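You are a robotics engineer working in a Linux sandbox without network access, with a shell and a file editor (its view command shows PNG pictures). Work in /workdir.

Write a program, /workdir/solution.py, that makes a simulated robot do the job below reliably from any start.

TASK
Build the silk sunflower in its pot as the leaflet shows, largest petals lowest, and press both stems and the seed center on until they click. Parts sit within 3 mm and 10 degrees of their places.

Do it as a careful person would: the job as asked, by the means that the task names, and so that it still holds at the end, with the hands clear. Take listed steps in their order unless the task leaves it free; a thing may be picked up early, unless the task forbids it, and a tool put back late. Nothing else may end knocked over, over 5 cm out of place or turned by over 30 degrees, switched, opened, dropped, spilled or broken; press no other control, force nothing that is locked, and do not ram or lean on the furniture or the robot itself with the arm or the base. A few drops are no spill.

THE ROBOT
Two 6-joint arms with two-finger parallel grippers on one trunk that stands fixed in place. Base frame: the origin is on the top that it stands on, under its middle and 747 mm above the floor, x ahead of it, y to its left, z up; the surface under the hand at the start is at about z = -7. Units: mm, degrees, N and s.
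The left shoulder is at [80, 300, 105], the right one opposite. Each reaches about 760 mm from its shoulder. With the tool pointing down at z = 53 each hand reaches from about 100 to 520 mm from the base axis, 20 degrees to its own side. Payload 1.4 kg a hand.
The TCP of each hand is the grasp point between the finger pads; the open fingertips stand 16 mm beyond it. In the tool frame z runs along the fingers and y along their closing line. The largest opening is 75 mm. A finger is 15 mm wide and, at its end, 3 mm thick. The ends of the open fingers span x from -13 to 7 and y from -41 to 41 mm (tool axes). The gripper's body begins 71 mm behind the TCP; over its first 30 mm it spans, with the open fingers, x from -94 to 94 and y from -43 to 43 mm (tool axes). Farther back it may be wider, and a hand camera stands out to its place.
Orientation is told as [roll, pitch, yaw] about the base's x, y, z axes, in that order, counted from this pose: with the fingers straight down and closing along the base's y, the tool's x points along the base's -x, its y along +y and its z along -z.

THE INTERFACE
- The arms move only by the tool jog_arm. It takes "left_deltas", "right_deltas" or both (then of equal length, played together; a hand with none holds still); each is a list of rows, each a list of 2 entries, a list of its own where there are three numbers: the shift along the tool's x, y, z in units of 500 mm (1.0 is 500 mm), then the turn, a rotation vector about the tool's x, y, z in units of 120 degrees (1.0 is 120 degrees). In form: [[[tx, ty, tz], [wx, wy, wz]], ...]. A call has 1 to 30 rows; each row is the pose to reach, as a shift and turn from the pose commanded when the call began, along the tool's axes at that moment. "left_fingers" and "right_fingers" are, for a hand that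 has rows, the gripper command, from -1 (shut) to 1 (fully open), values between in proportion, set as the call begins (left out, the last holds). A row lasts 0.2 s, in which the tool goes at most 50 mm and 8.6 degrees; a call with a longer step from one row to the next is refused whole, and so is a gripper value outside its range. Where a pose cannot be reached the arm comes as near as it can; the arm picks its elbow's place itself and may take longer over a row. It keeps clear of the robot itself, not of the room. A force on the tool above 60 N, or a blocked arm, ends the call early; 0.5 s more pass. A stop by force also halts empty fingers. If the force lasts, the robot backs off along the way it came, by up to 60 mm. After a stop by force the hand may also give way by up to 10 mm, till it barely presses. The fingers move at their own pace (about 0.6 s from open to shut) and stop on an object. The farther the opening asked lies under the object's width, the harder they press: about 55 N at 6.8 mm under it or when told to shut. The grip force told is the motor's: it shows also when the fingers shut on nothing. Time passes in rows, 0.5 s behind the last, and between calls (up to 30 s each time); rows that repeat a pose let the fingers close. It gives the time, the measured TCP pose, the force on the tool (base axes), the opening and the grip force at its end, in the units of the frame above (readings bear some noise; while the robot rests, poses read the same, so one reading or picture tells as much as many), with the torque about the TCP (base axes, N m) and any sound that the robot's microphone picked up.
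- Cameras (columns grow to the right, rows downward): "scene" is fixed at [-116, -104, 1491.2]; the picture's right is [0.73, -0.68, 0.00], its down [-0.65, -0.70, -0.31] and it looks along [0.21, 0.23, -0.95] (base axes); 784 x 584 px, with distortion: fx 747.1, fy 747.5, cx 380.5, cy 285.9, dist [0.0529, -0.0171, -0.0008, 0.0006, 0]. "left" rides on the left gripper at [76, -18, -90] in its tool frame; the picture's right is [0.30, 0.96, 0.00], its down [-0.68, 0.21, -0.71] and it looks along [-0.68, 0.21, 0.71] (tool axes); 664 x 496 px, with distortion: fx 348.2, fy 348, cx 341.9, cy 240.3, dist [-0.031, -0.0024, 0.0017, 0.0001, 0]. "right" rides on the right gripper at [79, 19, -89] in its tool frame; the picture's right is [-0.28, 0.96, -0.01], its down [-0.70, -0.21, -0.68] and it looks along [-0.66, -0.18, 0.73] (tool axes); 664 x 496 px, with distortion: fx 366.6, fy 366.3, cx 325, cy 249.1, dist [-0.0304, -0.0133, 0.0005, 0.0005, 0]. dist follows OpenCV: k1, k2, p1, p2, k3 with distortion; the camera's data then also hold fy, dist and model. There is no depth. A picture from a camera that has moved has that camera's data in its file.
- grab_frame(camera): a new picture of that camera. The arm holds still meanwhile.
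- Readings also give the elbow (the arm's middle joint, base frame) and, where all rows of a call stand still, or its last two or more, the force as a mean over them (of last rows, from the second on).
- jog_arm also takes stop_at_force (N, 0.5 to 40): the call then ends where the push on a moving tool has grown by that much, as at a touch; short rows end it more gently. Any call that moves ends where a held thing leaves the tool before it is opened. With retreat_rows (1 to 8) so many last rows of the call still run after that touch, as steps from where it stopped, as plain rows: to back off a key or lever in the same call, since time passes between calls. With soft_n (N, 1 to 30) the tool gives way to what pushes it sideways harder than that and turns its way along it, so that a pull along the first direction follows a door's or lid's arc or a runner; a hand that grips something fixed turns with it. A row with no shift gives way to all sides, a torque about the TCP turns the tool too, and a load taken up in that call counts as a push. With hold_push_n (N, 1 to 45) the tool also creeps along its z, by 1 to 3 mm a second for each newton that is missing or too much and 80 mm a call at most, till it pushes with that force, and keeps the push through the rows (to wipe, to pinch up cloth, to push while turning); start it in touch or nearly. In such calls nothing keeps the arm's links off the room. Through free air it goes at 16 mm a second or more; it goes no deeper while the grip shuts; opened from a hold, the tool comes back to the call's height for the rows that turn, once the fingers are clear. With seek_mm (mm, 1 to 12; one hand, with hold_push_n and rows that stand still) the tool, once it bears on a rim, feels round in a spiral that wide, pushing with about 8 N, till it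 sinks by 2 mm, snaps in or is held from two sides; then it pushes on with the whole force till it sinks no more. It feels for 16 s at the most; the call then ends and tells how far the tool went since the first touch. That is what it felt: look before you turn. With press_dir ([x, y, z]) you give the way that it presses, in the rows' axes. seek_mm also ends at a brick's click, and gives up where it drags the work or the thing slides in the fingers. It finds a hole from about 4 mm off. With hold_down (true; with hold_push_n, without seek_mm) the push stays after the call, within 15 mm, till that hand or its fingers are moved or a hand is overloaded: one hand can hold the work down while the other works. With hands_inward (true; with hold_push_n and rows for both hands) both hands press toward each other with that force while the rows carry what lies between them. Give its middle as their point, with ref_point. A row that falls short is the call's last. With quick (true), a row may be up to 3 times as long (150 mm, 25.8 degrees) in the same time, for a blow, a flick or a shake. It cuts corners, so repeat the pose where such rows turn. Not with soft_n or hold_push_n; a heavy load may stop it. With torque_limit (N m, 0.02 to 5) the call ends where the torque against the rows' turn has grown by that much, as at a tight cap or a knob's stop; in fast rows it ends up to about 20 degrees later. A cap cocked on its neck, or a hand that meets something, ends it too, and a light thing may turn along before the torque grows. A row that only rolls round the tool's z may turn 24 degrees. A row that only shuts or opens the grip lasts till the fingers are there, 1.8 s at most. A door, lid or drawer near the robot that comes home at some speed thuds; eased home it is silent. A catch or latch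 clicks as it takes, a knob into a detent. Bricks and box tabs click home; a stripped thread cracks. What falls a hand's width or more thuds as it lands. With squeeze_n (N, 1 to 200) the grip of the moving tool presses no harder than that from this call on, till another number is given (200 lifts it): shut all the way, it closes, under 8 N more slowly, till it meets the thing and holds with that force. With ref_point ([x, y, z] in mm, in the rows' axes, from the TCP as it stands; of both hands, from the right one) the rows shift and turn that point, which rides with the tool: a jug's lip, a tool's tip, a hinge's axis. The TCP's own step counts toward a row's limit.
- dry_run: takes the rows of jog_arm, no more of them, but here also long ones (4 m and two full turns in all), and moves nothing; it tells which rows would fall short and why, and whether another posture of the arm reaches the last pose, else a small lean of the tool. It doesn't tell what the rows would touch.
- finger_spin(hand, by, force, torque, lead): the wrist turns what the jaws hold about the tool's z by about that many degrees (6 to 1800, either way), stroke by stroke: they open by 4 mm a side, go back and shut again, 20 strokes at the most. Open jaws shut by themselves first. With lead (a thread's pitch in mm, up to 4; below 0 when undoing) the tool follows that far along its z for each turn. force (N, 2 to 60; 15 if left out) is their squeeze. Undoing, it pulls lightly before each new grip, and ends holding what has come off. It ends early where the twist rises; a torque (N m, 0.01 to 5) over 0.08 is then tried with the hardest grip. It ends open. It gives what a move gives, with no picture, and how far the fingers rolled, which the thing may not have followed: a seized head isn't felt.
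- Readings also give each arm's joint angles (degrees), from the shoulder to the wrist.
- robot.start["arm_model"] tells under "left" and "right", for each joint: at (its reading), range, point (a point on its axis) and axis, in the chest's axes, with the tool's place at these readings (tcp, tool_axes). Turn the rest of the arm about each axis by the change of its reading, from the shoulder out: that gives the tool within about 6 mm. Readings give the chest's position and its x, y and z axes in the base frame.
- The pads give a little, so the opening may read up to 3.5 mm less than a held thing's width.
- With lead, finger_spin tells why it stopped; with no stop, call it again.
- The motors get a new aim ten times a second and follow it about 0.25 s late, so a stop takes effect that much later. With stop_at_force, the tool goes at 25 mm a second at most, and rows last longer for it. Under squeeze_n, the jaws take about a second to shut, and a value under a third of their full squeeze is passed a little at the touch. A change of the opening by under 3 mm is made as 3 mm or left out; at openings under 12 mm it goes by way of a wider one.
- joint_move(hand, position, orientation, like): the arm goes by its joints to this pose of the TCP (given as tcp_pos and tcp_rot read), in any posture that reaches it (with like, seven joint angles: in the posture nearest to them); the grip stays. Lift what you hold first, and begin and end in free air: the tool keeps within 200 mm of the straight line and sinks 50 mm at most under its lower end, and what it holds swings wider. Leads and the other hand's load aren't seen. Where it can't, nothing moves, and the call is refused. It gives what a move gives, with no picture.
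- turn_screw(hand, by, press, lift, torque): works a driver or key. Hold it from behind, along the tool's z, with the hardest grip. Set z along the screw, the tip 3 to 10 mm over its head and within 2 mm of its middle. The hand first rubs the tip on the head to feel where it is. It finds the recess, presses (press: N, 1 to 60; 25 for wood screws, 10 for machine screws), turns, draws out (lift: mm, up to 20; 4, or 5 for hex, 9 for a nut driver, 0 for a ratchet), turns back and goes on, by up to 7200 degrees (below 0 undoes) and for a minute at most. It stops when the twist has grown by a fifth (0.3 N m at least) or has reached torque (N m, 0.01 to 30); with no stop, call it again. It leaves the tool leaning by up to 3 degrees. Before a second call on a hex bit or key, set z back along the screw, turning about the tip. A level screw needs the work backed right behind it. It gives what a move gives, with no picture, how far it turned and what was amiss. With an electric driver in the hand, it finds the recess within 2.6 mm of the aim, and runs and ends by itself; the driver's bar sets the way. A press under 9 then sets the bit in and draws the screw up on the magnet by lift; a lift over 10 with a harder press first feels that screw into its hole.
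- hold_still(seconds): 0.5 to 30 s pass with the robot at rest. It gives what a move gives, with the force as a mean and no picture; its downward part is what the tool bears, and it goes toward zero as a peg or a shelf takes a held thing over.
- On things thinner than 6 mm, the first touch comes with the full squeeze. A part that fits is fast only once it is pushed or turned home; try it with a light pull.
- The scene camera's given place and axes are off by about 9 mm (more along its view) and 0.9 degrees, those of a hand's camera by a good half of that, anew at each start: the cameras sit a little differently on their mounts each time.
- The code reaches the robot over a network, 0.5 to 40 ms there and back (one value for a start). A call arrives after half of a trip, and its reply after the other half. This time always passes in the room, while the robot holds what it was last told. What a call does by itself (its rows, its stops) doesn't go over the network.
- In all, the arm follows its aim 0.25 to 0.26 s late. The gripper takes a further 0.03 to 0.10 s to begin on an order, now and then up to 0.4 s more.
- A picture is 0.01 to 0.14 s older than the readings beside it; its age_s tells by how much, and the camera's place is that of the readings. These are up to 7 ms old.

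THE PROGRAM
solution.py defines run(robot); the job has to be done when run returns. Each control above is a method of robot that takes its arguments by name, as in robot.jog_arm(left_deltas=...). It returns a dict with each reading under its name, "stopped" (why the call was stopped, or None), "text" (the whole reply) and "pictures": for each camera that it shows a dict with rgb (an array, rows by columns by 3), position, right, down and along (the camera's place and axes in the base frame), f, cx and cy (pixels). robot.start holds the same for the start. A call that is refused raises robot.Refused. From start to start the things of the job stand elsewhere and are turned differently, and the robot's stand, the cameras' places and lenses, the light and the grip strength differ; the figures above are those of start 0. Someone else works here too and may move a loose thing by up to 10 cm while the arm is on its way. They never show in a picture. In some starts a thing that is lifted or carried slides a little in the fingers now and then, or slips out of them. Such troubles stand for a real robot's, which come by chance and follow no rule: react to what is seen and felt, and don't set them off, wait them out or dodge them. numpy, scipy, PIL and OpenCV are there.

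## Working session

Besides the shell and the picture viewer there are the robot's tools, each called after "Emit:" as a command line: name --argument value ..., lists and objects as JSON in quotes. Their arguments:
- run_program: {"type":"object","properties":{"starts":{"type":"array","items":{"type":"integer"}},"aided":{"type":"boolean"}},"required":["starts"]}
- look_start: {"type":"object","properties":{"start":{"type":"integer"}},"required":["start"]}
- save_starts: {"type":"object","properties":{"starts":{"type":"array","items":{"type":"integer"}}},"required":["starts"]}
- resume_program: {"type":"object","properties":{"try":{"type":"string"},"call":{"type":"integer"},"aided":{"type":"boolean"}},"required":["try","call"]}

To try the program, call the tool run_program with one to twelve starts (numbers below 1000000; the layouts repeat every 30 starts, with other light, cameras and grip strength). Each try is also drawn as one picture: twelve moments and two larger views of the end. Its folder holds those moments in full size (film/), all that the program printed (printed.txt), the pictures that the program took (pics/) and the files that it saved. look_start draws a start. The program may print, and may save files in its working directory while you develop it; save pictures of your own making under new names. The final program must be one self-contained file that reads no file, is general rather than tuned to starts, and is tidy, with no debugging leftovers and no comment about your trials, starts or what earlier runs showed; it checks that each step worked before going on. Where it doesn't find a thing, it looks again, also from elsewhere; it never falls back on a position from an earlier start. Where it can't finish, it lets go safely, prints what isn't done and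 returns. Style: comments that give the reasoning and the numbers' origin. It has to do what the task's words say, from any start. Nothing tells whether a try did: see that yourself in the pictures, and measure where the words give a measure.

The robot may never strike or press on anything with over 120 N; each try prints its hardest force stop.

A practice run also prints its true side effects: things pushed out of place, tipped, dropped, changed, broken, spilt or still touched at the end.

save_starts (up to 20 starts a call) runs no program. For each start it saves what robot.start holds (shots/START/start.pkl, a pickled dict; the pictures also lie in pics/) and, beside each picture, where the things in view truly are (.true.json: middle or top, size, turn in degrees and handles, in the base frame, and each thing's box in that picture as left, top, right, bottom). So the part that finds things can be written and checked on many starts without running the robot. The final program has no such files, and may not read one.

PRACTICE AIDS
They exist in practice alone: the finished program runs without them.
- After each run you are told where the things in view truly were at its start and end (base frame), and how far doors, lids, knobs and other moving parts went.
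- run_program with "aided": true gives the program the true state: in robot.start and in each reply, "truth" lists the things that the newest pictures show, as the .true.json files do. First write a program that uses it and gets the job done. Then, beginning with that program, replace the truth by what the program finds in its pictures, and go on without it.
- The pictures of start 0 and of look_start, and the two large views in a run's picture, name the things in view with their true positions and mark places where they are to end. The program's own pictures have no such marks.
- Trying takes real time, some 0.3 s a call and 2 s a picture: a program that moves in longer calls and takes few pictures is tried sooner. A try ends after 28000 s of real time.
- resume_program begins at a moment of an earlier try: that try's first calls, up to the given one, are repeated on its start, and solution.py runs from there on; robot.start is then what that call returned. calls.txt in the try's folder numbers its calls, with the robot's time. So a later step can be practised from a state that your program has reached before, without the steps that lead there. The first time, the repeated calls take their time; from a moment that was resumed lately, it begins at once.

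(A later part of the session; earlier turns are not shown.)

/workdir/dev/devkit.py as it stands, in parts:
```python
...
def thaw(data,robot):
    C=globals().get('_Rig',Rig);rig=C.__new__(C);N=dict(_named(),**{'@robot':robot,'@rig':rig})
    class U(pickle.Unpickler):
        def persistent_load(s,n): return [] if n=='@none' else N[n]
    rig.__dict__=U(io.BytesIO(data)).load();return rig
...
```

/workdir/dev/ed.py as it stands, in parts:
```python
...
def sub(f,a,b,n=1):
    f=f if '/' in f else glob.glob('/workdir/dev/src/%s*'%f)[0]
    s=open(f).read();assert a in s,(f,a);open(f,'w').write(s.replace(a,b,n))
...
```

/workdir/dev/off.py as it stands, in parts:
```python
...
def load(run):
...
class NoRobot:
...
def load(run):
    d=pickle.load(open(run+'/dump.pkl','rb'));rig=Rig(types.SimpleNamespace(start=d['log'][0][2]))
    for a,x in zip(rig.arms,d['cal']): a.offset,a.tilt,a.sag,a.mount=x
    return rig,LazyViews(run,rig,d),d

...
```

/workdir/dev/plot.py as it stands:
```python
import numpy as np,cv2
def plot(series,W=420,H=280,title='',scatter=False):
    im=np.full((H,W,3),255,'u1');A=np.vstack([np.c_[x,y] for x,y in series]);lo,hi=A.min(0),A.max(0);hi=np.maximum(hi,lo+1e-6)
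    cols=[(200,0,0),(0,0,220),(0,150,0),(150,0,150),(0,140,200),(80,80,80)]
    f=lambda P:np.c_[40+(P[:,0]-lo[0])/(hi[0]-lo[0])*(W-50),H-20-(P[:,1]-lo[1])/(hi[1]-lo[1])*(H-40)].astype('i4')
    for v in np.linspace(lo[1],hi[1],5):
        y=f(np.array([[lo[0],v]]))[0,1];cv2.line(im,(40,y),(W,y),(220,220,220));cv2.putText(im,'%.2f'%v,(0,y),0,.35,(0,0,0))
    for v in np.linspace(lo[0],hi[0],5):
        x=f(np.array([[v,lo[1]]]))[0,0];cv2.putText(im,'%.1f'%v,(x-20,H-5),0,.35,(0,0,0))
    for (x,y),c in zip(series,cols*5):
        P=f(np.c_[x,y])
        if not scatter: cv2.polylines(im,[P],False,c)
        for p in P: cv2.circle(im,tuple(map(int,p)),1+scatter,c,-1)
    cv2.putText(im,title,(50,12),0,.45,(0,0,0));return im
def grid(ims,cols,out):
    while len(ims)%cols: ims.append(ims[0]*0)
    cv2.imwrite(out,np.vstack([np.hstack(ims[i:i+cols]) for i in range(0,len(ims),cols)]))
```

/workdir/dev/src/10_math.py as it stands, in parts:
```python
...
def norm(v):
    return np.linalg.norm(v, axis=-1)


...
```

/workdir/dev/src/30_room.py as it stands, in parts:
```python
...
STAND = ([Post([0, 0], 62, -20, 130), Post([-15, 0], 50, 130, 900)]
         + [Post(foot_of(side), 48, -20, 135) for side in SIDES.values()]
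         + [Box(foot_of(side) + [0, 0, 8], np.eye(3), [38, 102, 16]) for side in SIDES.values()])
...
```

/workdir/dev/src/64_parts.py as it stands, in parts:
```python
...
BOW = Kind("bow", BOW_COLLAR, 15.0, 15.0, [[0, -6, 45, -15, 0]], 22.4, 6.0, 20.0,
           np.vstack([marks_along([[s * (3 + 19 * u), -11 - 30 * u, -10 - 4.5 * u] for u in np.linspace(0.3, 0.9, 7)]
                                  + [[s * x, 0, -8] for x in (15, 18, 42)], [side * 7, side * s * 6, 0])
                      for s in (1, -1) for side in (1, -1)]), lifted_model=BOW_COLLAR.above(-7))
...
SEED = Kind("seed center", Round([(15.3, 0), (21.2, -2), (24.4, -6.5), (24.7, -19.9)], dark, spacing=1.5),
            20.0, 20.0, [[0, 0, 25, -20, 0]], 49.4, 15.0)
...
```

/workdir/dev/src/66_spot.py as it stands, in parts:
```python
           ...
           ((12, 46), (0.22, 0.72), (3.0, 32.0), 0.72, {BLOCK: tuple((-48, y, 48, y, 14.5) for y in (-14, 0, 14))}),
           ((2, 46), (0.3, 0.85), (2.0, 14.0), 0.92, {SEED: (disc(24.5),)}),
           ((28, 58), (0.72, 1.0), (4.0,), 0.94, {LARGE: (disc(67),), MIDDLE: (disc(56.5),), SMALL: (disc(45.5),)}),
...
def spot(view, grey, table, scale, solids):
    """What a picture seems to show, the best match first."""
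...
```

```bash
cd /workdir && cat dev/src/85_build.py; cat dev/e9.py; cat dev/build.sh; cat dev/ed.py
```

```text
# ---------------------------------------------------------------------------------------------
# Building
# ---------------------------------------------------------------------------------------------
# How deep the parts that click go over their pegs, or the lower stem into the pot; and how far
# the stems' shoulders, on which the loose parts stack, lie under their tips.
CLICK_DEPTH = {LOWER: 28.3, UPPER: 14.0, SEED: 13.7}
SHOULDER = {LOWER: 61.0, UPPER: 53.4}
# The chamfers catch 1.5 mm. The hand's camera is least sure along its line of sight, so the
# tries (mm ahead and across) reach farthest that way.
ASIDES = [(0, 0), (1.5, 0), (-1.5, 0), (0, 1.5), (0, -1.5), (3, 0), (-3, 0),
          (2, 2), (-2, -2), (2, -2), (-2, 2), (4.5, 0), (-4.5, 0), (0, 3), (0, -3)]


def peg_of(flower):
    """What the next part goes onto."""
    return [thing for thing in flower if thing.kind in (POT, *STEMS)][-1]


def cover(peg, height):
    """Note that parts hide the peg up to a height."""
    peg.shown = (peg.p[2] - height) / peg.scale - 1
    peg.guide = TIP_AND_COLLAR if peg.kind is LOWER and peg.shown < 20 else None


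def seat_of(rig):
    """The next part as it should sit."""
    kind, peg, below = ORDER[len(rig.flower)], peg_of(rig.flower), rig.flower[-1]
    bottom = peg.on_axis(CLICK_DEPTH[kind]) if kind in CLICK_DEPTH else peg.on_axis(SHOULDER[peg.kind])
    if kind not in CLICK_DEPTH and below is not peg:
        bottom = peg.on_axis((peg.p[2] - below.p[2]) / rig.scale)
    facing = rig.facing + (LEAF_TURNS[below.kind is LEAF] if kind is LEAF else 0.0)
    return Thing(kind, bottom + kind.length * rig.scale * UP, turn([0, 0, facing]), rig.scale, lifted=True)


def rise_for(rig, seat):
    """How far over its seat a part, or the hand that has left it, is clear of the flower."""
    kind = seat.kind
    clear = max(kind.length + 20, 8 - kind.hanging[:, 3].min()) * rig.scale
    return max(peg_of(rig.flower).p[2] + clear - seat.p[2], kind.depth + 12)


def seat_ease(arm, seat):
    stems = [part for part in arm.rig.flower if part.kind in STEMS]
    return ease(arm, seat, rise_for(arm.rig, seat), stems + arm.rig.unchecked, seat.kind in CLICK_DEPTH)


def next_grip(rig):
    """The best grip that takes the next part straight to its seat, and each arm's ease at the seat."""
    seat = seat_of(rig)
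    there = {arm: seat_ease(arm, seat) for arm in rig.arms}
    return best(Grip(arm, thing, table_ease(arm, thing), there[arm])
                for arm in rig.arms for thing in rig.waiting(seat.kind)), there


def rehearse(rig, facing):
    """Go through the rest of the job in thought, with the bow facing this way.

    Gives how well it goes, and the parts over which the flower would grow before their turn.
    """
    loose, flower, rig.facing = rig.loose, rig.flower, facing
    total, trapped = 0.0, []
    for kind in ORDER[len(flower):]:
        (grip, there), seat = next_grip(rig), seat_of(rig)
        if grip.score > 0:
            total += min(grip.score, 3.0)
        else:
            movable = kind not in STEMS and best(Grip(arm, seat, there[arm], there[arm]) for arm in rig.arms).score > 0
            total -= 2.0 if movable else 30.0
            if movable and kind is not BOW and norm(grip.thing.middle - flower[0].middle) < 220:
                trapped.append((grip.thing, there))
        rig.loose = [thing for thing in rig.loose if thing is not grip.thing]
        balls = seat.balls()
        total += min((distance_to(rig.solids(without=rig.flower), balls[:, :3]) - balls[:, 3]).min() - 20, 0) / 2
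        rig.flower = rig.flower + [seat]
    rig.loose, rig.flower = loose, flower
    return total, facing, trapped


def plan_facing(rig):
    """Pot and stem are round, so the flower may face any way: take the one that suits the arms."""
    _, rig.facing, trapped = max(rehearse(rig, facing) for facing in np.arange(0.0, 360, 20))
    for thing, there in trapped:
        set_aside(rig, thing, there)
    rig.planned = True


def enter(arm, mouth, asides, limit=TOUCH_LAG):
    """Bring the held part's lower end 5 mm past a peg's tip, a step on it, or the mouth of a hole.

    If it stands on the rim, it is lifted and tried a little to the side; rubbing round under a
    push would drag the pot. Gives the point at which it went in.
    """
    for ahead, across in asides:
        end, closing = arm.held.on_axis(arm.held.kind.length), bearing_of(arm.pose[1][:, 1])
        aim = mouth + ahead * level(closing - 90) + across * level(closing)
        if arm.point(end)[2] > mouth[2] + 6:
            arm.creep(end, aim + 5 * UP, 4.0)
        if arm.point(end)[2] > mouth[2] + 2 and norm((arm.point(end) - aim)[:2]) > 0.45:
            arm.centre(end, aim + 4 * UP)
        hovering = inverse(arm.side, *arm.command)
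        if arm.creep(end, aim - 5 * UP, 1.5, limit=limit):
            note("   entered", (ahead, across), (arm.point(end) - mouth).round(1), arm.rig.robot.n)
            return aim
        print("   blocked", (ahead, across), (arm.point(end) - mouth).round(1), arm.rig.robot.n)
        arm.drive([hovering], 0.3)
        arm.creep(end, aim + 4 * UP, 3.0)
        if check_hold(arm, bumped=True):
            break
    raise Trouble("the %s does not go on" % arm.held.kind.name)


def slide_down(arm, seat):
    """Slide the held part down its peg; gives how far over its seat it has stopped."""
    end, goal = arm.held.on_axis(seat.kind.length), seat.on_axis(seat.kind.length)
    if arm.point(end)[2] > goal[2] + 6:
        arm.creep(end, goal + 5 * UP, 4.0, 0.8, RUB_LAG)
    if arm.point(end)[2] > goal[2]:
        arm.creep(end, goal - 0.3 * UP, 2.0, 0.8)
    note("   down", (arm.point(end) - goal).round(1), arm.force, "clicks", arm.rig.clicks, arm.rig.robot.n)
    return arm.point(end)[2] - goal[2]


def press(arm):
    """Push the held part straight down, harder and harder, until it clicks.

    The soft joints need the command so far beyond the part that the robot takes a lasting hard
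    push for a blocked arm. So the hard pushes are brief.
    """
    end = arm.held.on_axis(arm.held.kind.length)

    def aim(push):
        return np.clip(arm.reading + push_offsets(arm.side, arm.q, end, push), RANGES[:, 0] + 0.3, RANGES[:, 1] - 0.3)

    for push in np.r_[4.0:LASTING_PRESS + 1:3, LASTING_PRESS + 5:MOST_PRESS + 1:5]:
        with suppress(Trouble):  # the robot's guard may end a push sooner
            if not arm.rig.clicks:
                arm.drive([aim(min(push, LASTING_PRESS))], 0.5)
            if not arm.rig.clicks and push > LASTING_PRESS:
                rising = np.linspace(LASTING_PRESS, push, int((push - LASTING_PRESS) / 3.5) + 2)
                arm.send([forward(arm.side, aim(each)) for each in np.r_[rising[1:], push, rising[::-1]]])
        if not arm.rig.clicks: note("   press", push, arm.force.round(1))


def threaded(arm, peg):
    """Whether the hand's camera shows the peg standing out of the held part."""
    part = arm.held.moved(*arm.pose)
    out = (peg.p[2] - part.p[2]) / peg.scale
    return out > 6 and fit_model(peg.model.above(3 - out), [arm.look()], at_height(part.p, peg.p[2]), np.eye(3),
                                 peg.scale, [2.0, 2.0, 2.0, 2.0, 2.0, 0, 0], 5.0).share > 0.35


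def mount(arm):
    """Put the held part on the flower."""
    rig, kind, peg = arm.rig, arm.held.kind, peg_of(arm.rig.flower)
    rig.unchecked = []
    if peg.views:  # the part hides much now, so this look is mainly to see that the pot is still there
        with suppress(Cramped):
            measure(arm, peg, 1, earlier=peg.views)
    else:
        measure(arm, peg)
    seat = seat_of(rig)
    for _ in range(3):
        p, R = placing_pose(arm, seat, seat_ease(arm, seat))
        arm.approach(p + rise_for(rig, seat) * UP, R)
        if not check_hold(arm):
            break
    rig.clicks, peg.views = 0, []
    rig.unchecked = [seat, seat.moved(peg.p - seat.on_axis(kind.length), np.eye(3))]
    entry = enter(arm, peg.p, ASIDES)
    if kind in (BOW, LEAF):  # the collars pass the thin tip easily, and then meet the thick shaft
        entry = enter(arm, entry + peg.on_axis(13.6) - peg.p, ASIDES[:7], RUB_LAG)
    seat.p = seat.p + at_height(entry - peg.p, 0.0)
    short = slide_down(arm, seat)
    if rig.jams < 2 and not rig.clicks and (short > 6 if kind in CLICK_DEPTH else not threaded(arm, peg)):
        rig.jams += 1
        arm.relax()
        if arm.creep(arm.held.on_axis(kind.length), at_height(entry, peg.p[2] + 4), 3.0, 0.8):
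            raise Trouble("the %s did not slide onto its peg" % kind.name)
    if kind in CLICK_DEPTH:
        press(arm)
    rig.unchecked.append(let_go(arm))


def as_it_sits(arm):
    """Measure the newest part; None if it is not on the flower."""
    rig, peg = arm.rig, peg_of(arm.rig.flower)
    seat, left = rig.unchecked[0], rig.unchecked[-1]
    part = Thing(seat.kind, seat.p, seat.R, seat.scale, lifted=True)
    if part.kind in CLICK_DEPTH:
        for part.p in (seat.p, left.p):
            with suppress(Missing):
                measure(arm, part)
                return part
        return seat if rig.clicks else None
    if left.p[2] < seat.p[2] + 7:
        cover(peg, seat.p[2] + 1)
    measure(arm, peg)
    views = peg.views
    fits = [fit_model(part.model, views, at_height(seat_of(rig).p, z), seat.R, seat.scale, [0.5, 0.5, 1.5, 4.0, 4.0, 0, 0], 1.0)
            for z in np.arange(seat.p[2], max(left.p[2], seat.p[2]) + 5, 2.0)]
    fit = max(fits, key=lambda fit: sum(fit.shares))
    if np.mean(fit.shares) < 0.36:
        return None
    part.p = fit.p
    if part.kind.marks is not None:  # a leaf's weight tips it by 5 degrees
        part.R = part.R @ turn([0, 0, facing_in(part, views, 5.0 * (part.kind is LEAF))])
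    part.R = swing(UP, fit.R[:, 2]) @ part.R
    return part


def set_right(grip, seat):
    """Take the part on the flower again, straighten and turn it, and push it home."""
    arm, part = grip.arm, grip.thing
    take(grip, rise_for(arm.rig, part))
    R0 = arm.pose[1]
    turning = turn_of(swing(part.R[:, 2], UP) if part.kind.marks is None else seat.R @ part.R.T)
    for share in np.linspace(0, 1, int(norm(turning) / 8) + 2):
        R = turn(share * turning) @ R0
        arm.line(part.p + UP - R @ arm.held.p, R, 0.2)
    slide_down(arm, seat)
    if part.kind in CLICK_DEPTH:
        press(arm)
    arm.rig.unchecked = [seat, let_go(arm)]


def inspect(arm):
    """See how the newest part sits. If all is well it joins the flower; else it is set right."""
    rig = arm.rig
    part = as_it_sits(arm) or as_it_sits(arm)
    seat = seat_of(rig)
    kind = seat.kind
    if part is None:
        rig.unchecked = []
        rig.fallen.add(kind)
        raise Trouble("the %s is not on the flower" % kind.name)
    high = part.p[2] - seat.p[2]
    askew = 0.0 if kind.marks is None else abs(wrap(part.facing - seat.facing))
    note("%s: %.1f mm high, %.0f degrees askew, leans %.0f" % (kind.name, high, askew, angle_between(part.R[:, 2], UP)), rig.robot.n)
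    # The task allows 3 mm and 10 degrees, and the leaves follow the bow. Leaves tip under their own
    # weight and rings ride on springy petals, until the next click presses them flat.
    if kind in CLICK_DEPTH:
        fault = "" if rig.clicks else "has not clicked"
    elif high > (5.5 if kind in RINGS else 2.8 + 0.35 * angle_between(part.R[:, 2], UP)):
        fault = "sits %.0f mm too high" % high
    else:
        fault = "is turned by %.0f degrees" % askew if askew > (15 if kind is BOW else 5) else ""
    if fault and rig.corrections < 4:
        print("The %s %s." % (kind.name, fault))
        rig.corrections += 1
        rig.unchecked = [seat, part]
        own, other = (Grip(each, part, seat_ease(each, part), seat_ease(each, seat)) for each in (arm, rig.other(arm)))
        if own.score > np.clip(other.score, 0.0, 4.0 if kind in CLICK_DEPTH else 2.0):
            set_right(own, seat)
            return
        if other.score > 0:
            rig.use(other.arm)  # it has to measure the part with its own camera first
            return
    if fault and (kind is not BOW or high > 2.8):
        rig.faults.append("the %s %s" % (kind.name, fault))
    print("The %s is on." % kind.name)
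    if kind is BOW:
        rig.facing, seat.R = part.facing, turn([0, 0, part.facing])
    cover(peg_of(rig.flower), max(part.p[2], seat.p[2]))
    seat.views = part.views
    rig.flower.append(seat)
    rig.unchecked, rig.jams, rig.corrections = [], 0, 0
    for each in rig.arms:
        each.shyness = 0.0


def recover(rig, trouble):
    """Bring what is known up to date after a step went wrong."""
    print("Trouble:", trouble, rig.robot.n)
    for arm in rig.arms:
        arm.shyness = max(arm.shyness - 3.0 * isinstance(trouble, Cramped), -12.0)
        if arm.held is not None:
            arm.fingers(0.0)
            if not holds(arm, arm.held):
                kind = arm.held.kind
                print("The %s has slipped out of the fingers." % kind.name)
                rig.hints = [arm.source, Thing(kind, at_height(arm.pose[0], rig.table), np.eye(3), rig.scale)]
                rig.fallen.add(kind)
                if kind in STEMS and not rig.unchecked:
                    rig.loose.append(arm.source)  # it may be back in its hole
                arm.held = None
                arm.fingers(kind.width + SPARE_OPENING)
            elif isinstance(trouble, Missing) and trouble.thing is arm.held:
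                arm.tries += 1
    if isinstance(trouble, Missing) and trouble.thing in rig.loose:
        thing = trouble.thing
        gone = (*STEMS, BLOCK) if thing.kind in (*STEMS, BLOCK) else ()
        rig.hints = [other for other in rig.loose if other is thing or other.kind in gone]
        rig.loose = [other for other in rig.loose if other not in rig.hints]
        rig.missed += rig.hints
        rig.headroom = TALL_THINGS if gone else FLAT_THINGS
    elif isinstance(trouble, Missing) and trouble.thing in rig.flower:
        for part in rig.flower:
            part.views, part.doubt = [], 100.0  # things get moved by up to 10 cm


def advance(rig):
    """Do the next thing that the job needs."""
    holder = [arm for arm in rig.arms if arm.held is not None]
    if rig.flower and rig.flower[0].doubt:
        find_flower(rig.use(rig.other(holder[0])) if holder else rig.working)
    elif holder and holder[0].tries >= 3:  # start afresh, with a new grip and perhaps the other arm
        holder[0].tries, rig.unchecked = 0, []
        put_down(rig.use(holder[0]), holder[0].source)
    elif holder:
        holder[0].tries += 1
        mount(rig.use(holder[0]))
    elif rig.unchecked:
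        inspect(rig.working)
    else:
        take_stock(rig)
        if ORDER[len(rig.flower)] is BOW and not rig.planned:
            plan_facing(rig)
        grip, there = next_grip(rig)
        if grip.score > 0:
            arm, peg = rig.use(grip.arm), peg_of(rig.flower)
            if not any(view.arm is arm for view in peg.views):
                measure(arm, peg)
            fetch(arm, grip.thing, there[arm])
        else:
            measure(nearest_arm(rig, grip.thing), grip.thing)
            if next_grip(rig)[0].score <= 0:
                set_aside(rig, grip.thing, there)


def build(rig):
    first_look(rig)
    for done in range(1, len(ORDER)):
        trouble = None
        for _ in range(20):
            try:
                if trouble is not None:
                    recover(rig, trouble)
                trouble = None
                advance(rig)
            except Lost:
                raise
            except Trouble as new:
                trouble = new
            if len(rig.flower) > done:
                break
        else:
            raise Lost("the %s cannot be put on" % ORDER[done].name)


def finish(rig):
    """Set down what is still held, and draw both hands back."""
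    for arm in sorted(rig.arms, key=lambda arm: arm is not rig.working):
        for _ in range(3):
            with suppress(Trouble):
                if arm.held is not None:
                    put_down(rig.use(arm), arm.source)
        for _ in range(3):
            with suppress(Trouble):
                rig.retire(arm)


def run(robot):
    rig = Rig(robot)
    try:
        build(rig)
    except Trouble as trouble:
        print("Giving up: %s." % trouble)
    finish(rig)
    undone = rig.faults + ["the %s is not on" % kind.name for kind in ORDER[max(len(rig.flower), 1):]]
    print("Not done: %s." % "; ".join(undone) if undone else "The sunflower is built; all three clicks were heard.")


_run,_Rig,_advance,_first=run,Rig,advance,first_look
RESUME=None
def run(robot):
    np.set_printoptions(suppress=True,precision=2,linewidth=200)
    robot=Tap(robot);hook(robot);G=globals();snaps={}
    if RESUME:
        rig=thaw(pickle.load(open('/workdir/runs/%s/snaps.pkl'%RESUME[0],'rb'))[RESUME[1]],robot);robot.n=RESUME[1];robot.log+=[('x',{},{},'')]*robot.n;G['first_look']=lambda rig:None
        robot.log[0]=pickle.load(open('/workdir/runs/%s/dump.pkl'%RESUME[0],'rb'))['log'][0]
    else: rig=_Rig(robot)
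    def adv(rig):
        if len(rig.flower)<len(ORDER): snaps[robot.n]=freeze(rig);note('@%d'%robot.n);_advance(rig)
    G['Rig']=lambda robot:rig;G['advance']=adv
    try: _run(robot);verdict(robot)
    except Exception: traceback.print_exc(limit=-3)
    finally: dump(robot,rig);pickle.dump(snaps,open('snaps.pkl','wb'))
#!/bin/bash
cd /workdir; cat dev/devkit.py dev/src/[1-8]*.py $1 > solution.py
import glob
def sub(f,a,b,n=1):
    f=f if '/' in f else glob.glob('/workdir/dev/src/%s*'%f)[0]
    s=open(f).read();assert a in s,(f,a);open(f,'w').write(s.replace(a,b,n))
def cut(f,a,b,new):
    """replace from a up to (not including) b; b None = to the end"""
    f=f if '/' in f else glob.glob('/workdir/dev/src/%s*'%f)[0]
    s=open(f).read();i=s.index(a);j=len(s) if b is None else s.index(b,i+1);open(f,'w').write(s[:i]+new+s[j:])
```

```bash
cd /workdir && cat dev/devkit.py; cat dev/off.py; cat dev/stats.py; ls runs | tail -30; df -h /workdir | tail -1
```

```text
import pickle, json, time, os, traceback
DEBUG = {}
import builtins
def note(*a):
    with open('notes.txt','a') as f: builtins.print(*a,file=f)
SAID={}
def say(*a):
    k=str(a[:2])[:70] if not str(a[0]).startswith('   [') else str(a[1])[:40];SAID[k]=SAID.get(k,0)+1
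    if SAID[k]<3: builtins.print(' '.join(map(str,a))[:170])
class Tap:
    """records every call"""
    def __init__(s, robot): s.r=robot; s.start=robot.start; s.Refused=robot.Refused; s.n=0; s.tag=''; s.log=[('start',{},robot.start,'')]; s.truth={}
    def __getattr__(s, name):
        f=getattr(s.r,name)
        def call(**kw):
            rep=f(**kw); s.n+=1; s.log.append((name,kw,{k:v for k,v in rep.items() if k!='pictures'},s.tag))
            extra=[l for l in rep['text'].split('\n') if name=='jog_arm' and not l.startswith(('t:','left_','right_','chest','left joints','right joints','stops so far'))]
            if extra: (note if extra==['heard: snap'] else print)('   [%d]'%s.n,extra)
            return rep
        return call
KK={'planter':'POT','lower':'LOWER','upper':'UPPER','bow':'BOW','silk leaf':'LEAF','calyx':'CALYX','large':'LARGE','middle':'MIDDLE','small':'SMALL','seed':'SEED'}
def truth_refind(rig,th,shift):
    for a in rig.arms: rig.use(a)
    T=rig.robot.grab_frame(camera='scene')['truth'];k=th.kind;s=rig.scale;c=[]
    for t in T:
        if any(n in t['name'] and globals()[v] is k for n,v in KK.items()):
            R=turn([0,0,t['yaw']]);c.append((at_height(t['centre'],th.p[2])-(40*s*R[:,0] if k is LEAF else -15.5*s*R[:,1] if k is BOW else 0)+shift*[1,1,0],R))
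    th.p,th.R=min(c,key=lambda x:norm(x[0]-th.p))
def truth_things(rig):
    T=rig.robot.start['truth']; pot=[t for t in T if 'planter' in t['name']][0];rig.table=pot['foot_top_z'][0]+2;s=pot['size'][0]/100
    K={'planter':POT,'lower':LOWER,'upper':UPPER,'bow':BOW,'silk leaf':LEAF,'calyx':CALYX,'large':LARGE,'middle':MIDDLE,'small':SMALL,'seed':SEED}
    for t in T:
        c=np.array(t['centre']);sz=np.array(t['size']);R=turn([0,0,t['yaw']])
        if t['name']=='leaflet':
            rig.fixed['leaflet']=Box(c-R[:,1]*32,R@turn([-27,0,0]),[sz[0]/2+15,20,sz[2]*.57]);rig.fixed['back']=Box(c+R[:,1]*32,R@turn([27,0,0]),[sz[0]/2+15,20,sz[2]*.57])
        elif t['name']=='stem block': rig.loose.append(Thing(BLOCK,at_height(c,rig.table+34*s),R,s))
        for n,k in K.items():
            if n in t['name']:
                p=at_height(c,rig.table+k.tall*s)-(40*s*R[:,0] if k is LEAF else -15.5*s*R[:,1] if k is BOW else 0)
                (rig.flower if k is POT else rig.loose).append(Thing(k,p,R,s))
def overlay(v,model,f,half=None,k=3,size=240,centre=None):
    R=f.R*f.scale;c=v.pixels(f.p if centre is None else centre);half=half or size/k/2;k=size/half/2
    M=np.array([[-k,0,size/2+k*c[0]],[0,-k,size/2+k*c[1]]]) if v.arm else np.array([[k,0,size/2-k*c[0]],[0,k,size/2-k*c[1]]])
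    im=cv2.warpAffine(np.ascontiguousarray(v.rgb[...,::-1]),M,(size,size),flags=cv2.INTER_CUBIC);im=(255*(im/255.)**.8).astype('u1')
    for e in model.edges(np.linalg.solve(R,v.place-f.p)):
        if not len(e.points): continue
        e=e.keep(v.shows(f.p+e.points@R.T))
        if not len(e.points): continue
        px,n=e.drawn(v,f.p,R);w,s=nearest_edges(v,px,n,e.tint,2.)
        for a,g in zip(px,s):
            a=M@np.r_[a,1];cv2.circle(im,(int(a[0]*16),int(a[1]*16)),10,(255,255,255) if g>.25 else (255,0,255),-1,shift=4)
    cv2.putText(im,' '.join('%.2f'%s for s in f.shares),(2,12),0,.4,(0,0,255))
    return im
def hook(robot):
    """log fits and views"""
    G=globals();G['print']=lambda *a:(str(a[0]).endswith(' is on.') or str(a[0]).startswith('   blocked') or say(*a),note(*a));fm=G['fit_model'];DEBUG.update(ims=[],views=[],fits=[])
    def fit(model,views,p,R,scale,spread,*a,**k):
        f=fm(model,views,p,R,scale,spread,*a,**k);v=views[-1];low=max(model.lowest,model.profile[-1,1]);big=max(model.profile[:,0].max()*1.5,-low*.65,20)
        im=overlay(v,model,f,half=big*v.zoom(f.p),centre=f.p+f.R[:,2]*low/2,size=200);cv2.putText(im,'%d:%d'%(len(DEBUG['ims']),robot.n),(2,196),0,.4,(0,0,255));DEBUG['ims'].append(im)
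        DEBUG['fits'].append((robot.n,[x.index for x in views],p,R,scale,spread,a,k,model.profile,model.lowest))
        note('      fit#%d [%d]'%(len(DEBUG['ims'])-1,robot.n),'shares',np.round(f.shares,2),'moved',(f.p-p).round(2),'turn',turn_of(R.T@f.R).round(1),'scale %.3f'%f.scale);return f
    G['fit_model']=fit;init=View.__init__
    def vinit(s,picture,arm=None):
        init(s,picture,arm);s.index=len(DEBUG['views']);cv2.imwrite('v%03d.png'%s.index,s.rgb[...,::-1]);DEBUG['views'].append(dict(picture={k:v for k,v in picture.items() if k!='rgb'},arm=arm and arm.name,play=arm and s.play,width=arm and s.width,call=robot.n,tag=robot.tag))
    View.__init__=vinit;sp=G['spot']
    def spot2(view,*a):
        L=sp(view,*a)
        note('   spot v%d %s'%(view.index,view.arm.name[0] if view.arm else 'S'),' '.join('%s(%.0f,%.0f)%.2f/%.1f'%(t.thing.kind.name[:5],*t.thing.p[:2],t.score,t.whole) for t in L));return L
    G['spot']=spot2
def dump(robot,rig):
    pickle.dump(dict(log=robot.log,views=DEBUG['views'],fits=DEBUG['fits'],cal=[(a.offset,a.tilt,a.sag,a.mount) for a in rig.arms],specks=DEBUG.get('specks')),open('dump.pkl','wb'))
    ims=DEBUG['ims']
    for k in range(0,len(ims),48):
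        x=ims[k:k+48];x+=[x[0]*0]*(-len(x)%8);cv2.imwrite('fits%d.jpg'%(k//48),np.vstack([np.hstack(x[i:i+8]) for i in range(0,len(x),8)]))
import io
def _named():
    return {n:v for n,v in globals().items() if isinstance(v,(Kind,type)) or callable(v) and getattr(v,'__globals__',None) is globals()}
def freeze(rig):
    ids={id(v):n for n,v in _named().items() if n not in('Rig','_Rig')};ids[id(rig.robot)]='@robot';ids[id(rig)]='@rig';f=io.BytesIO()
    class P(pickle.Pickler):
        def persistent_id(s,o): return '@none' if isinstance(o,list) and o and isinstance(o[0],View) else ids.get(id(o))
    P(f).dump(rig.__dict__);return f.getvalue()
def thaw(data,robot):
    C=globals().get('_Rig',Rig);rig=C.__new__(C);N=dict(_named(),**{'@robot':robot,'@rig':rig})
    class U(pickle.Unpickler):
        def persistent_load(s,n): return [] if n=='@none' else N[n]
    rig.__dict__=U(io.BytesIO(data)).load();return rig
def verdict(robot):
    """compact summary of the true end state (aided only)"""
    if 'truth' not in robot.start: return
    T=robot.grab_frame(camera='scene')['truth'];pot=[t for t in T if 'planter' in t['name']][0];s=pot['size'][0]/100;c=np.array(pot['centre']);bow=[t['yaw'] for t in T if 'bow' in t['name']]+[0]
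    builtins.print('TRUE',' '.join('%s %.0f/%.0f/%s%s'%([v for n,v in KK.items() if n in t['name']][0][:3],(t['centre'][2]-c[2])/s,norm((t['centre']-c)[:2]),t['tilt'],'/%.0f'%wrap(t['yaw']-bow[0]) if 'silk' in t['name'] else '') for t in T if any(n in t['name'] for n in KK) and t is not pot),'cpu %.0f'%time.process_time())
"""offline helpers: load the sources and replay a log"""
import glob,sys,os,types
sys.path.insert(0,'/workdir/dev')
for f in ['/workdir/dev/devkit.py']+sorted(glob.glob('/workdir/dev/src/[1-8]*.py')): exec(compile(open(f).read(),f,'exec'))
from plot import plot,grid
np.set_printoptions(suppress=True,precision=2,linewidth=220)
def replay(run):
    log=pickle.load(open(run+'/log.pkl','rb'))
    rig=Rig(types.SimpleNamespace(start=log[0][2])); views=[]
    for k,(name,kw,rep,tag) in enumerate(log):
        if name=='grab_frame':
            c=kw['camera'];v=View(rep['pictures'][c],None if c=='scene' else rig.arms[list(SIDES).index(c)]);v.tag=tag;v.call=k;v.truth=rep.get('truth');views.append(v)
            if c!='scene': v.fused=v.arm.reading.copy()
        elif 'left_tcp_pos' in rep:
            rig.note(rep)
            for a in rig.arms:
                if a.name+'_deltas' in kw:
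                    p0,R0=a.command;poses=[(p0+R0@np.array(t)*500,R0@turn(np.array(w)*120)) for t,w in kw[a.name+'_deltas']]
                    J=inverse(a.side,*map(np.array,zip(*poses)))
                    for q in J: a.play=np.where(np.abs(J[-1]-q)>1.5,PLAY*np.sign(q-J[-1]),a.play)
                    p,R=poses[-1];p1,R1=forward(a.side,a.reading);a.command=p+.1*(p1-p),turn(.1*turn_of(R1@R.T))@R
    return rig,views,log

def cached(run):
    """replayed and calibrated old-format run"""
    f=run+'/cal.pkl';rig,V,log=replay(run)
    if os.path.exists(f): st=pickle.load(open(f,'rb'))
    else:
        pts=calibrate(rig.arms,[v for v in V if v.tag=='cal']);print(run,np.median(DEBUG['err']).round(3),DEBUG['x'][:,12:].ravel())
        st=[(a.offset,a.tilt,a.sag,a.mount) for a in rig.arms],pts;pickle.dump(st,open(f,'wb'))
    for a,x in zip(rig.arms,st[0]): a.offset,a.tilt,a.sag,a.mount=x
    for v in V:
        if v.arm: v.relocate()
    rig.specks=st[1]
    return rig,V,log[0][2]['truth']
RUNS=[os.path.dirname(f) for f in sorted(glob.glob('/workdir/runs/01[01]*/ba.pkl'))]

def load(run):
    d=pickle.load(open(run+'/dump.pkl','rb'));rig=Rig(types.SimpleNamespace(start=d['log'][0][2]));V=[]
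    for a,x in zip(rig.arms,d['cal']): a.offset,a.tilt,a.sag,a.mount=x
    for r in d['views']:
        a=r['arm'] and rig.arms[list(SIDES).index(r['arm'])]
        if a: a.play,a.width=r['play'],r['width']
        v=View(dict(r['picture'],rgb=cv2.imread(run+'/v%03d.png'%len(V))[...,::-1]),a);v.index=len(V);v.tag,v.call=r['tag'],r['call'];V.append(v)
    return rig,V,d

def track(run,first,last,spot=(0,0,10),step=1):
    """print the tool's way between two calls"""
    rig,V,d=load(run)
    for a in rig.arms: a.play=np.zeros(6)
    for k,(name,kw,rep,tag) in enumerate(d['log']):
        if 'left_tcp_pos' not in rep or k==0: continue
        rig.note(rep)
        for a in rig.arms:
            if a.name+'_deltas' in kw:
                p0,R0=a.command;t,w=kw[a.name+'_deltas'][-1];a.command=p0+R0@np.array(t)*500,R0@turn(np.array(w)*120)
                if len(kw[a.name+'_deltas'])>8:
                    (p,R),(p1,R1)=a.command,forward(a.side,a.reading);a.command=p+.1*(p1-p),turn(.1*turn_of(R1@R.T))@R
                if first<=k<=last and k%step==0: print(k,a.name[0],a.point(np.array(spot,float)).round(1),'lag',a.lag.round(1),'F',a.force,'w',a.width)

def show(run,calls,out='viz/a.jpg',cols=3,k=.8,cam=None):
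    """pictures taken at these calls (or in ranges), upright"""
    d=pickle.load(open(run+'/dump.pkl','rb'));ims=[]
    for i,r in enumerate(d['views']):
        if any(r['call']==c if np.isscalar(c) else c[0]<=r['call']<=c[1] for c in calls):
            im=cv2.imread(run+'/v%03d.png'%i);im=np.ascontiguousarray(im[::-1,::-1]) if r['arm'] else cv2.resize(im,(664,496))
            cv2.putText(im,'%s %d'%(run[-7:],r['call']),(4,20),0,.7,(0,0,255),2);ims.append(cv2.resize(im,None,fx=k,fy=k,interpolation=cv2.INTER_AREA))
    return ims
def sheet(ims,cols=3,out='viz/a.jpg'):
    ims=list(ims)+[ims[0]*0]*(-len(ims)%cols);cv2.imwrite(out,np.vstack([np.hstack(ims[i:i+cols]) for i in range(0,len(ims),cols)]))

def truths(run):
    d=pickle.load(open(run+'/dump.pkl','rb'))
    return [(k,rep['truth']) for k,(name,kw,rep,tag) in enumerate(d['log']) if rep.get('truth')]
def history(run,key,first=0,last=99999,tol=1.0):
    """print a thing's true place whenever it changes"""
    old={}
    for k,T in truths(run):
        for t in T:
            if key in t['name'] and first<=k<=last:
                x=np.r_[t['centre'],t['yaw']];n=t.get('id',t['name'])
                if all(np.abs(x-o).max()>tol for o in old.get(n,[])[-2:]): print(k,t['name'][:14],t['centre'],t['size'],t['yaw'],t.get('foot_top_z'));old.setdefault(n,[]).append(x)

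def held_history(run,tol=1.6):
    """true place of whatever is between the fingers, in the tool frame (as read), when it changes"""
    rig,V,d=load(run);old=None
    for k,(name,kw,rep,tag) in enumerate(d['log']):
        if 'left_tcp_pos' not in rep or k==0 or not rep.get('truth'): continue
        rig.note(rep)
        for a in rig.arms:
            if rep[a.name+'_grasp_force']>8 and a.width>3:
                p,R=a.pose;t=min(rep['truth'],key=lambda t:norm(t['centre']-p)*(1 if old and t['name']==old[0] else 3));x=(t['centre']-p)@R
                yield k,t,x,R,a.width,rep[a.name+'_grasp_force'];old=(t['name'],x)
def fitims(run,ids):
    out=[]
    for i in ids:
        im=cv2.imread(run+'/fits%d.jpg'%(i//48));j=i%48;out.append(im[j//8*200:j//8*200+200,j%8*200:j%8*200+200])
    return out

class Stop(Exception): pass
class NoRobot:
    Refused=KeyError;n=0
    def __getattr__(s,n):
        def f(**kw): raise Stop(n)
        return f
def snap(run,call=None):
    S=pickle.load(open('runs/'+run+'/snaps.pkl','rb'));return thaw(S[max(k for k in S if call is None or k<=call)],NoRobot())
def why(arm,q,hand=None,without=()):
    """the nearest things to a posture"""
    rig=arm.rig;hand=arm.hand() if hand is None else hand;m,r=arm_balls(arm,q,hand);m=m[0];c=len(hand);o=rig.other(arm);om,orr=o.balls(o.q)
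    N=[('stand%d'%i,s) for i,s in enumerate(STAND)]+[('guard%d'%i,s) for i,s in enumerate(GUARD)]+list(rig.fixed.items())+[('other',Balls(om,orr+12))]+[(t.kind.name,s) for t in rig.loose+rig.flower+rig.unchecked if t not in without for s in t.solids()]+list(zip(('table','wall'),rig.bounds(without)))
    L=[((s.distance(m)-r).min(),n,(s.distance(m)-r).argmin()) for n,s in N]+[((norm(m[:c,None]-m[None,-5:])-r[:c,None]-r[-5:]).min(),'own',0),(Post(arm.foot,85,60,170).distance(m[0])-r[0],'camshoulder',0)]
    return ' '.join('%s#%d:%.0f'%(n,b,g) for g,n,b in sorted(L)[:4])
note=lambda *a:None

def cmdtrack(run,first,last):
    """commanded against read tool place"""
    d=pickle.load(open('runs/'+run+'/dump.pkl','rb'));rig=Rig(types.SimpleNamespace(start=d['log'][0][2]))
    for k,(name,kw,rep,tag) in enumerate(d['log']):
        if 'left_tcp_pos' not in rep or k==0: continue
        rig.note(rep)
        for a in rig.arms:
            if a.name+'_deltas' in kw:
                p0,R0=a.command;rows=kw[a.name+'_deltas'];t,w=rows[-1];a.command=p0+R0@np.array(t)*500,R0@turn(np.array(w)*120);dp=a.command[0]-p0
                if len(rows)>8:
                    (p,R),(p1,R1)=a.command,forward(a.side,a.reading);a.command=p+.1*(p1-p),turn(.1*turn_of(R1@R.T))@R
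                if first<=k<=last: print(k,len(rows),'dcmd',dp.round(1),'cz %.1f'%a.command[0][2],forward(a.side,a.reading)[0].round(1),'q',a.reading[1:4].round(1),'lag',a.lag[1:4].round(1),'F',a.force)

def entry(run,at,first,last,key,pegkey,step=1):
    """the held part's end against the peg, as thought and as true"""
    R=snap(run,at);arm=[a for a in R.arms if a.held is not None][0];end=arm.held.on_axis(arm.held.kind.length);peg=peg_of(R.flower).p
    rig,V,d=load('runs/'+run)
    for a in rig.arms: a.play=np.zeros(6)
    for k,(name,kw,rep,tag) in enumerate(d['log']):
        if 'left_tcp_pos' not in rep or k==0: continue
        rig.note(rep)
        for a in rig.arms:
            if a.name+'_deltas' in kw:
                p0,R0=a.command;t,w=kw[a.name+'_deltas'][-1];a.command=p0+R0@np.array(t)*500,R0@turn(np.array(w)*120)
                if len(kw[a.name+'_deltas'])>8:
                    (p,R),(p1,R1)=a.command,forward(a.side,a.reading);a.command=p+.1*(p1-p),turn(.1*turn_of(R1@R.T))@R
                if first<=k<=last and k%step==0:
                    T=[[t for t in rep.get('truth',[]) if n in t['name']] for n in (key,pegkey)];s=''
                    if all(T): t=min(T[0],key=lambda t:norm(t['centre']-a.pose[0]));s='true %s tilt %s peg %s'%((np.array(t['centre'])-T[1][0]['centre']).astype(int),t['tilt'],np.int0(T[1][0]['centre'][:2]) if hasattr(np,'int0') else np.array(T[1][0]['centre'][:2],int))
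                    print(k,(a.point(end)-peg).round(1),'lag',a.lag[1:4].round(1),'F',a.force.round().astype(int),s)

class LazyViews:
    def __init__(s,run,rig,d): s.run,s.rig,s.d=run,rig,d
    def __len__(s): return len(s.d['views'])
    def __getitem__(s,i):
        r=s.d['views'][i];a=r['arm'] and s.rig.arms[list(SIDES).index(r['arm'])]
        if a: a.play,a.width=r['play'],r['width']
        v=View(dict(r['picture'],rgb=cv2.imread(s.run+'/v%03d.png'%i)[...,::-1]),a);v.index=i;v.call=r['call'];return v
    def at(s,a,b): return [s[i] for i,r in enumerate(s.d['views']) if a<=r['call']<=b]
def load(run):
    d=pickle.load(open(run+'/dump.pkl','rb'));rig=Rig(types.SimpleNamespace(start=d['log'][0][2]))
    for a,x in zip(rig.arms,d['cal']): a.offset,a.tilt,a.sag,a.mount=x
    return rig,LazyViews(run,rig,d),d

def handcrop(v,k=2.0,size=300,label=''):
    px=v.pixels(v.tool[0]+v.tool[1]@[0,0,12]);M=np.array([[-k,0,size/2+k*px[0]],[0,-k,size/2+k*px[1]]]);im=cv2.warpAffine(np.ascontiguousarray(v.rgb[...,::-1]),M,(size,size),flags=cv2.INTER_CUBIC);im=(255*(im/255.)**.7).astype('u1')
    cv2.putText(im,'%s %d w%.1f'%(label,v.call,v.width),(2,12),0,.45,(0,0,255));return im
exec(open('/workdir/dev/off.py').read())
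import re
for run in sorted(sum((glob.glob('runs/%s*'%a) for a in sys.argv[1:]),[])):
    L=open(run+'/notes.txt').read().split('\n');out=[];cur=None
    for i,l in enumerate(L):
        m=re.match(r'(.*) (left|right) score',l)
        if m:
            mv=re.search(r'moved \[(.*?)\]',L[i+1]);out.append(' %s%s%.1f'%(m[1][:2].upper(),m[2][0],norm(np.array(mv[1].split(),float)) if mv else -1))
        elif l.startswith('   blocked'): out.append('b')
        elif l.startswith('   entered') and '(0, 0)' not in l: out.append(re.search(r'\(.*?\)',l)[0].replace(' ',''))
        elif l.startswith('Trouble'): out.append('!')
    print(run[5:],re.sub('b{4,}',lambda m:'b*%d'%len(m[0]),''.join(out)))
029_start24
029_start26
029_start27
029_start3
029_start5
030_start1
030_start14
030_start15
030_start16
030_start17
030_start18
030_start2
030_start20
030_start21
030_start24
031_start14
031_start22
031_start23
031_start24
031_start29
031_start33
031_start36
031_start39
031_start40
031_start41
031_start50
031_start56
033_start50
034_start50
035_start50
/dev/vda        252G  9.0G   73G  11% /
```

```bash
cd /workdir && cat > /tmp/e.py <<'EOF'
from ed import *
sub('66','((2, 46), (0.3, 0.85), (2.0, 14.0), 0.92, {SEED','((-28, 46), (0.27, 0.85), (2.0, 14.0), 0.92, {SEED')
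EOF
PYTHONPATH=dev python3 /tmp/e.py
cat > dev/seedspot.py <<'EOF'
exec(open('/workdir/dev/off.py').read())
import re
for run in sorted(sum((glob.glob('runs/%s*'%a) for a in sys.argv[1:]),[])):
    rig,V,d=load(run);S=pickle.load(open(run+'/snaps.pkl','rb'));R=thaw(S[min(S)],NoRobot())
    T=d['log'][0][2]['truth'];seed=[t for t in T if 'seed' in t['name']];bow=[t for t in T if 'bow' in t['name']]
    if not seed or not bow: continue
    pot=[t for t in T if 'planter' in t['name']][0];table=pot['foot_top_z'][0]+2;sc=pot['size'][0]/100
    grey={(a and a.name):g for a,g in R.grey.items()};out=[]
    for l in open(run+'/notes.txt'):
        if 'score' in l: break
        m=re.match(r'   spot v(\d+) (\w)',l)
        if m and len(out)<14:
            v=V[int(m[1])]
            for s in spot(v,grey[v.arm and v.arm.name],table,sc,STAND+list(R.fixed.values())):
                ds,db=norm(s.thing.p[:2]-seed[0]['centre'][:2]),norm(s.thing.p[:2]-bow[0]['centre'][:2])
                if s.thing.kind is SEED: out.append('%s%s%.2f'%(m[2],'' if ds<50 else '!BOW' if db<50 else '!',s.score))
                elif ds<40: out.append('%s?%s%.2f'%(m[2],s.thing.kind.name[:3],s.score))
    print(run[5:],' '.join(out))
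EOF
python3 dev/seedspot.py 031 030
```

```text
030_start1 S1.00 S1.00 S1.00 S1.00 r1.00 l!0.71 r1.01 r!0.62 r0.71 r!0.68 r!0.61
030_start14 S1.02 S!0.75 S!0.61 S1.02 S!0.76 S!0.60 S1.01 S!0.67 S!0.60 S1.02 S!0.76 S!0.61 l0.99 l1.03
030_start15 S0.97 S0.98 S0.83 r0.99 l1.02 l1.03 l0.89 l!0.62 S0.98 S0.98 S0.98 l1.03 S0.98 S0.97
030_start16 S1.01 S!0.73 S0.70 S!0.73 S0.70 S1.01 l1.06 l1.02 l1.02 r0.98 S0.93 S!0.67 S0.93 S!0.68
030_start17 S1.00 S0.99 S1.00 r0.99 l1.00 l!0.66 l!0.63 l!0.72
030_start18 S0.78 S0.76 S0.76 S0.77 r0.84 r!0.60 r1.00 r0.99 l!0.71
030_start2 l0.82 r0.95 r!0.76 r1.02
030_start20 S0.99 S0.99 S0.99 S0.99 l1.01 l0.94 l!0.72 l!0.68 l!0.65 l1.03 l!0.74 l!0.60 S0.99 S1.00
030_start21 S0.76 S0.87 S!0.62 r1.02 r!0.71 r1.02
030_start24 S1.02 S1.02 S1.02 S1.02 S!0.66 r0.70 r!0.61 r1.01
031_start14 S1.02 S!0.75 S!0.61 S1.02 S!0.76 S!0.60 S1.02 S!0.67 S!0.60 S1.02 S!0.74 S!0.61 l1.04 l1.02 l!0.76
031_start22 S0.92 S0.92 S0.92 S0.91 S!0.63 l0.91 l0.61 l1.01
031_start23 S1.01 S1.01 S1.01 S!0.66 S1.01 r1.00 r1.04 l1.06 l!0.72 l!0.67
031_start24 S1.02 S1.02 S1.02 S1.02 r1.01 r1.02 r!0.72
031_start29 S0.97 S!0.85 S0.98 S!0.78 S!0.77 S0.97 S!0.77 r1.04 r1.04 r!0.75 r!0.64 l!0.60
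031_start33 S0.99 S!0.74 S0.99 S!0.74 S!0.73 S!0.63 r1.02 r1.00 r!0.61 l1.02 l!0.72 l1.03 l!0.64 l!0.71
031_start36 S0.98 S0.98 S0.98 S!0.68 S0.81 l0.66 r!0.61 r1.03 r0.85 r!0.65 S0.98 r1.02 S0.98 r1.03
031_start39 S1.05 S1.05 S1.06 l1.01 l1.01 l1.04 l!0.65 r1.02 r!0.72
031_start40 S0.99 S!0.76 S0.99 S!0.73 S!0.64 S1.00 S!0.74 S!0.72 S0.65 l!0.64 l1.00 r0.91 r0.96 r0.98
031_start41 S0.86 S!0.71 S!0.71 S0.87 S!0.71 S!0.71 S0.89 S!0.71 S!0.70 S0.87 S!0.70 S!0.70 r0.90 l0.92
031_start50 S1.02 S1.03 S1.03 S1.02 r!0.72 r1.02
031_start56 S0.95 S0.95 S0.95 r1.00 l1.01 l!0.63 l!0.76 r1.02 r1.04
```

```bash
cd /workdir && dev/build.sh dev/e9.py && python3 -c "import ast;ast.parse(open('solution.py').read())"
```

```text
(no output)
```

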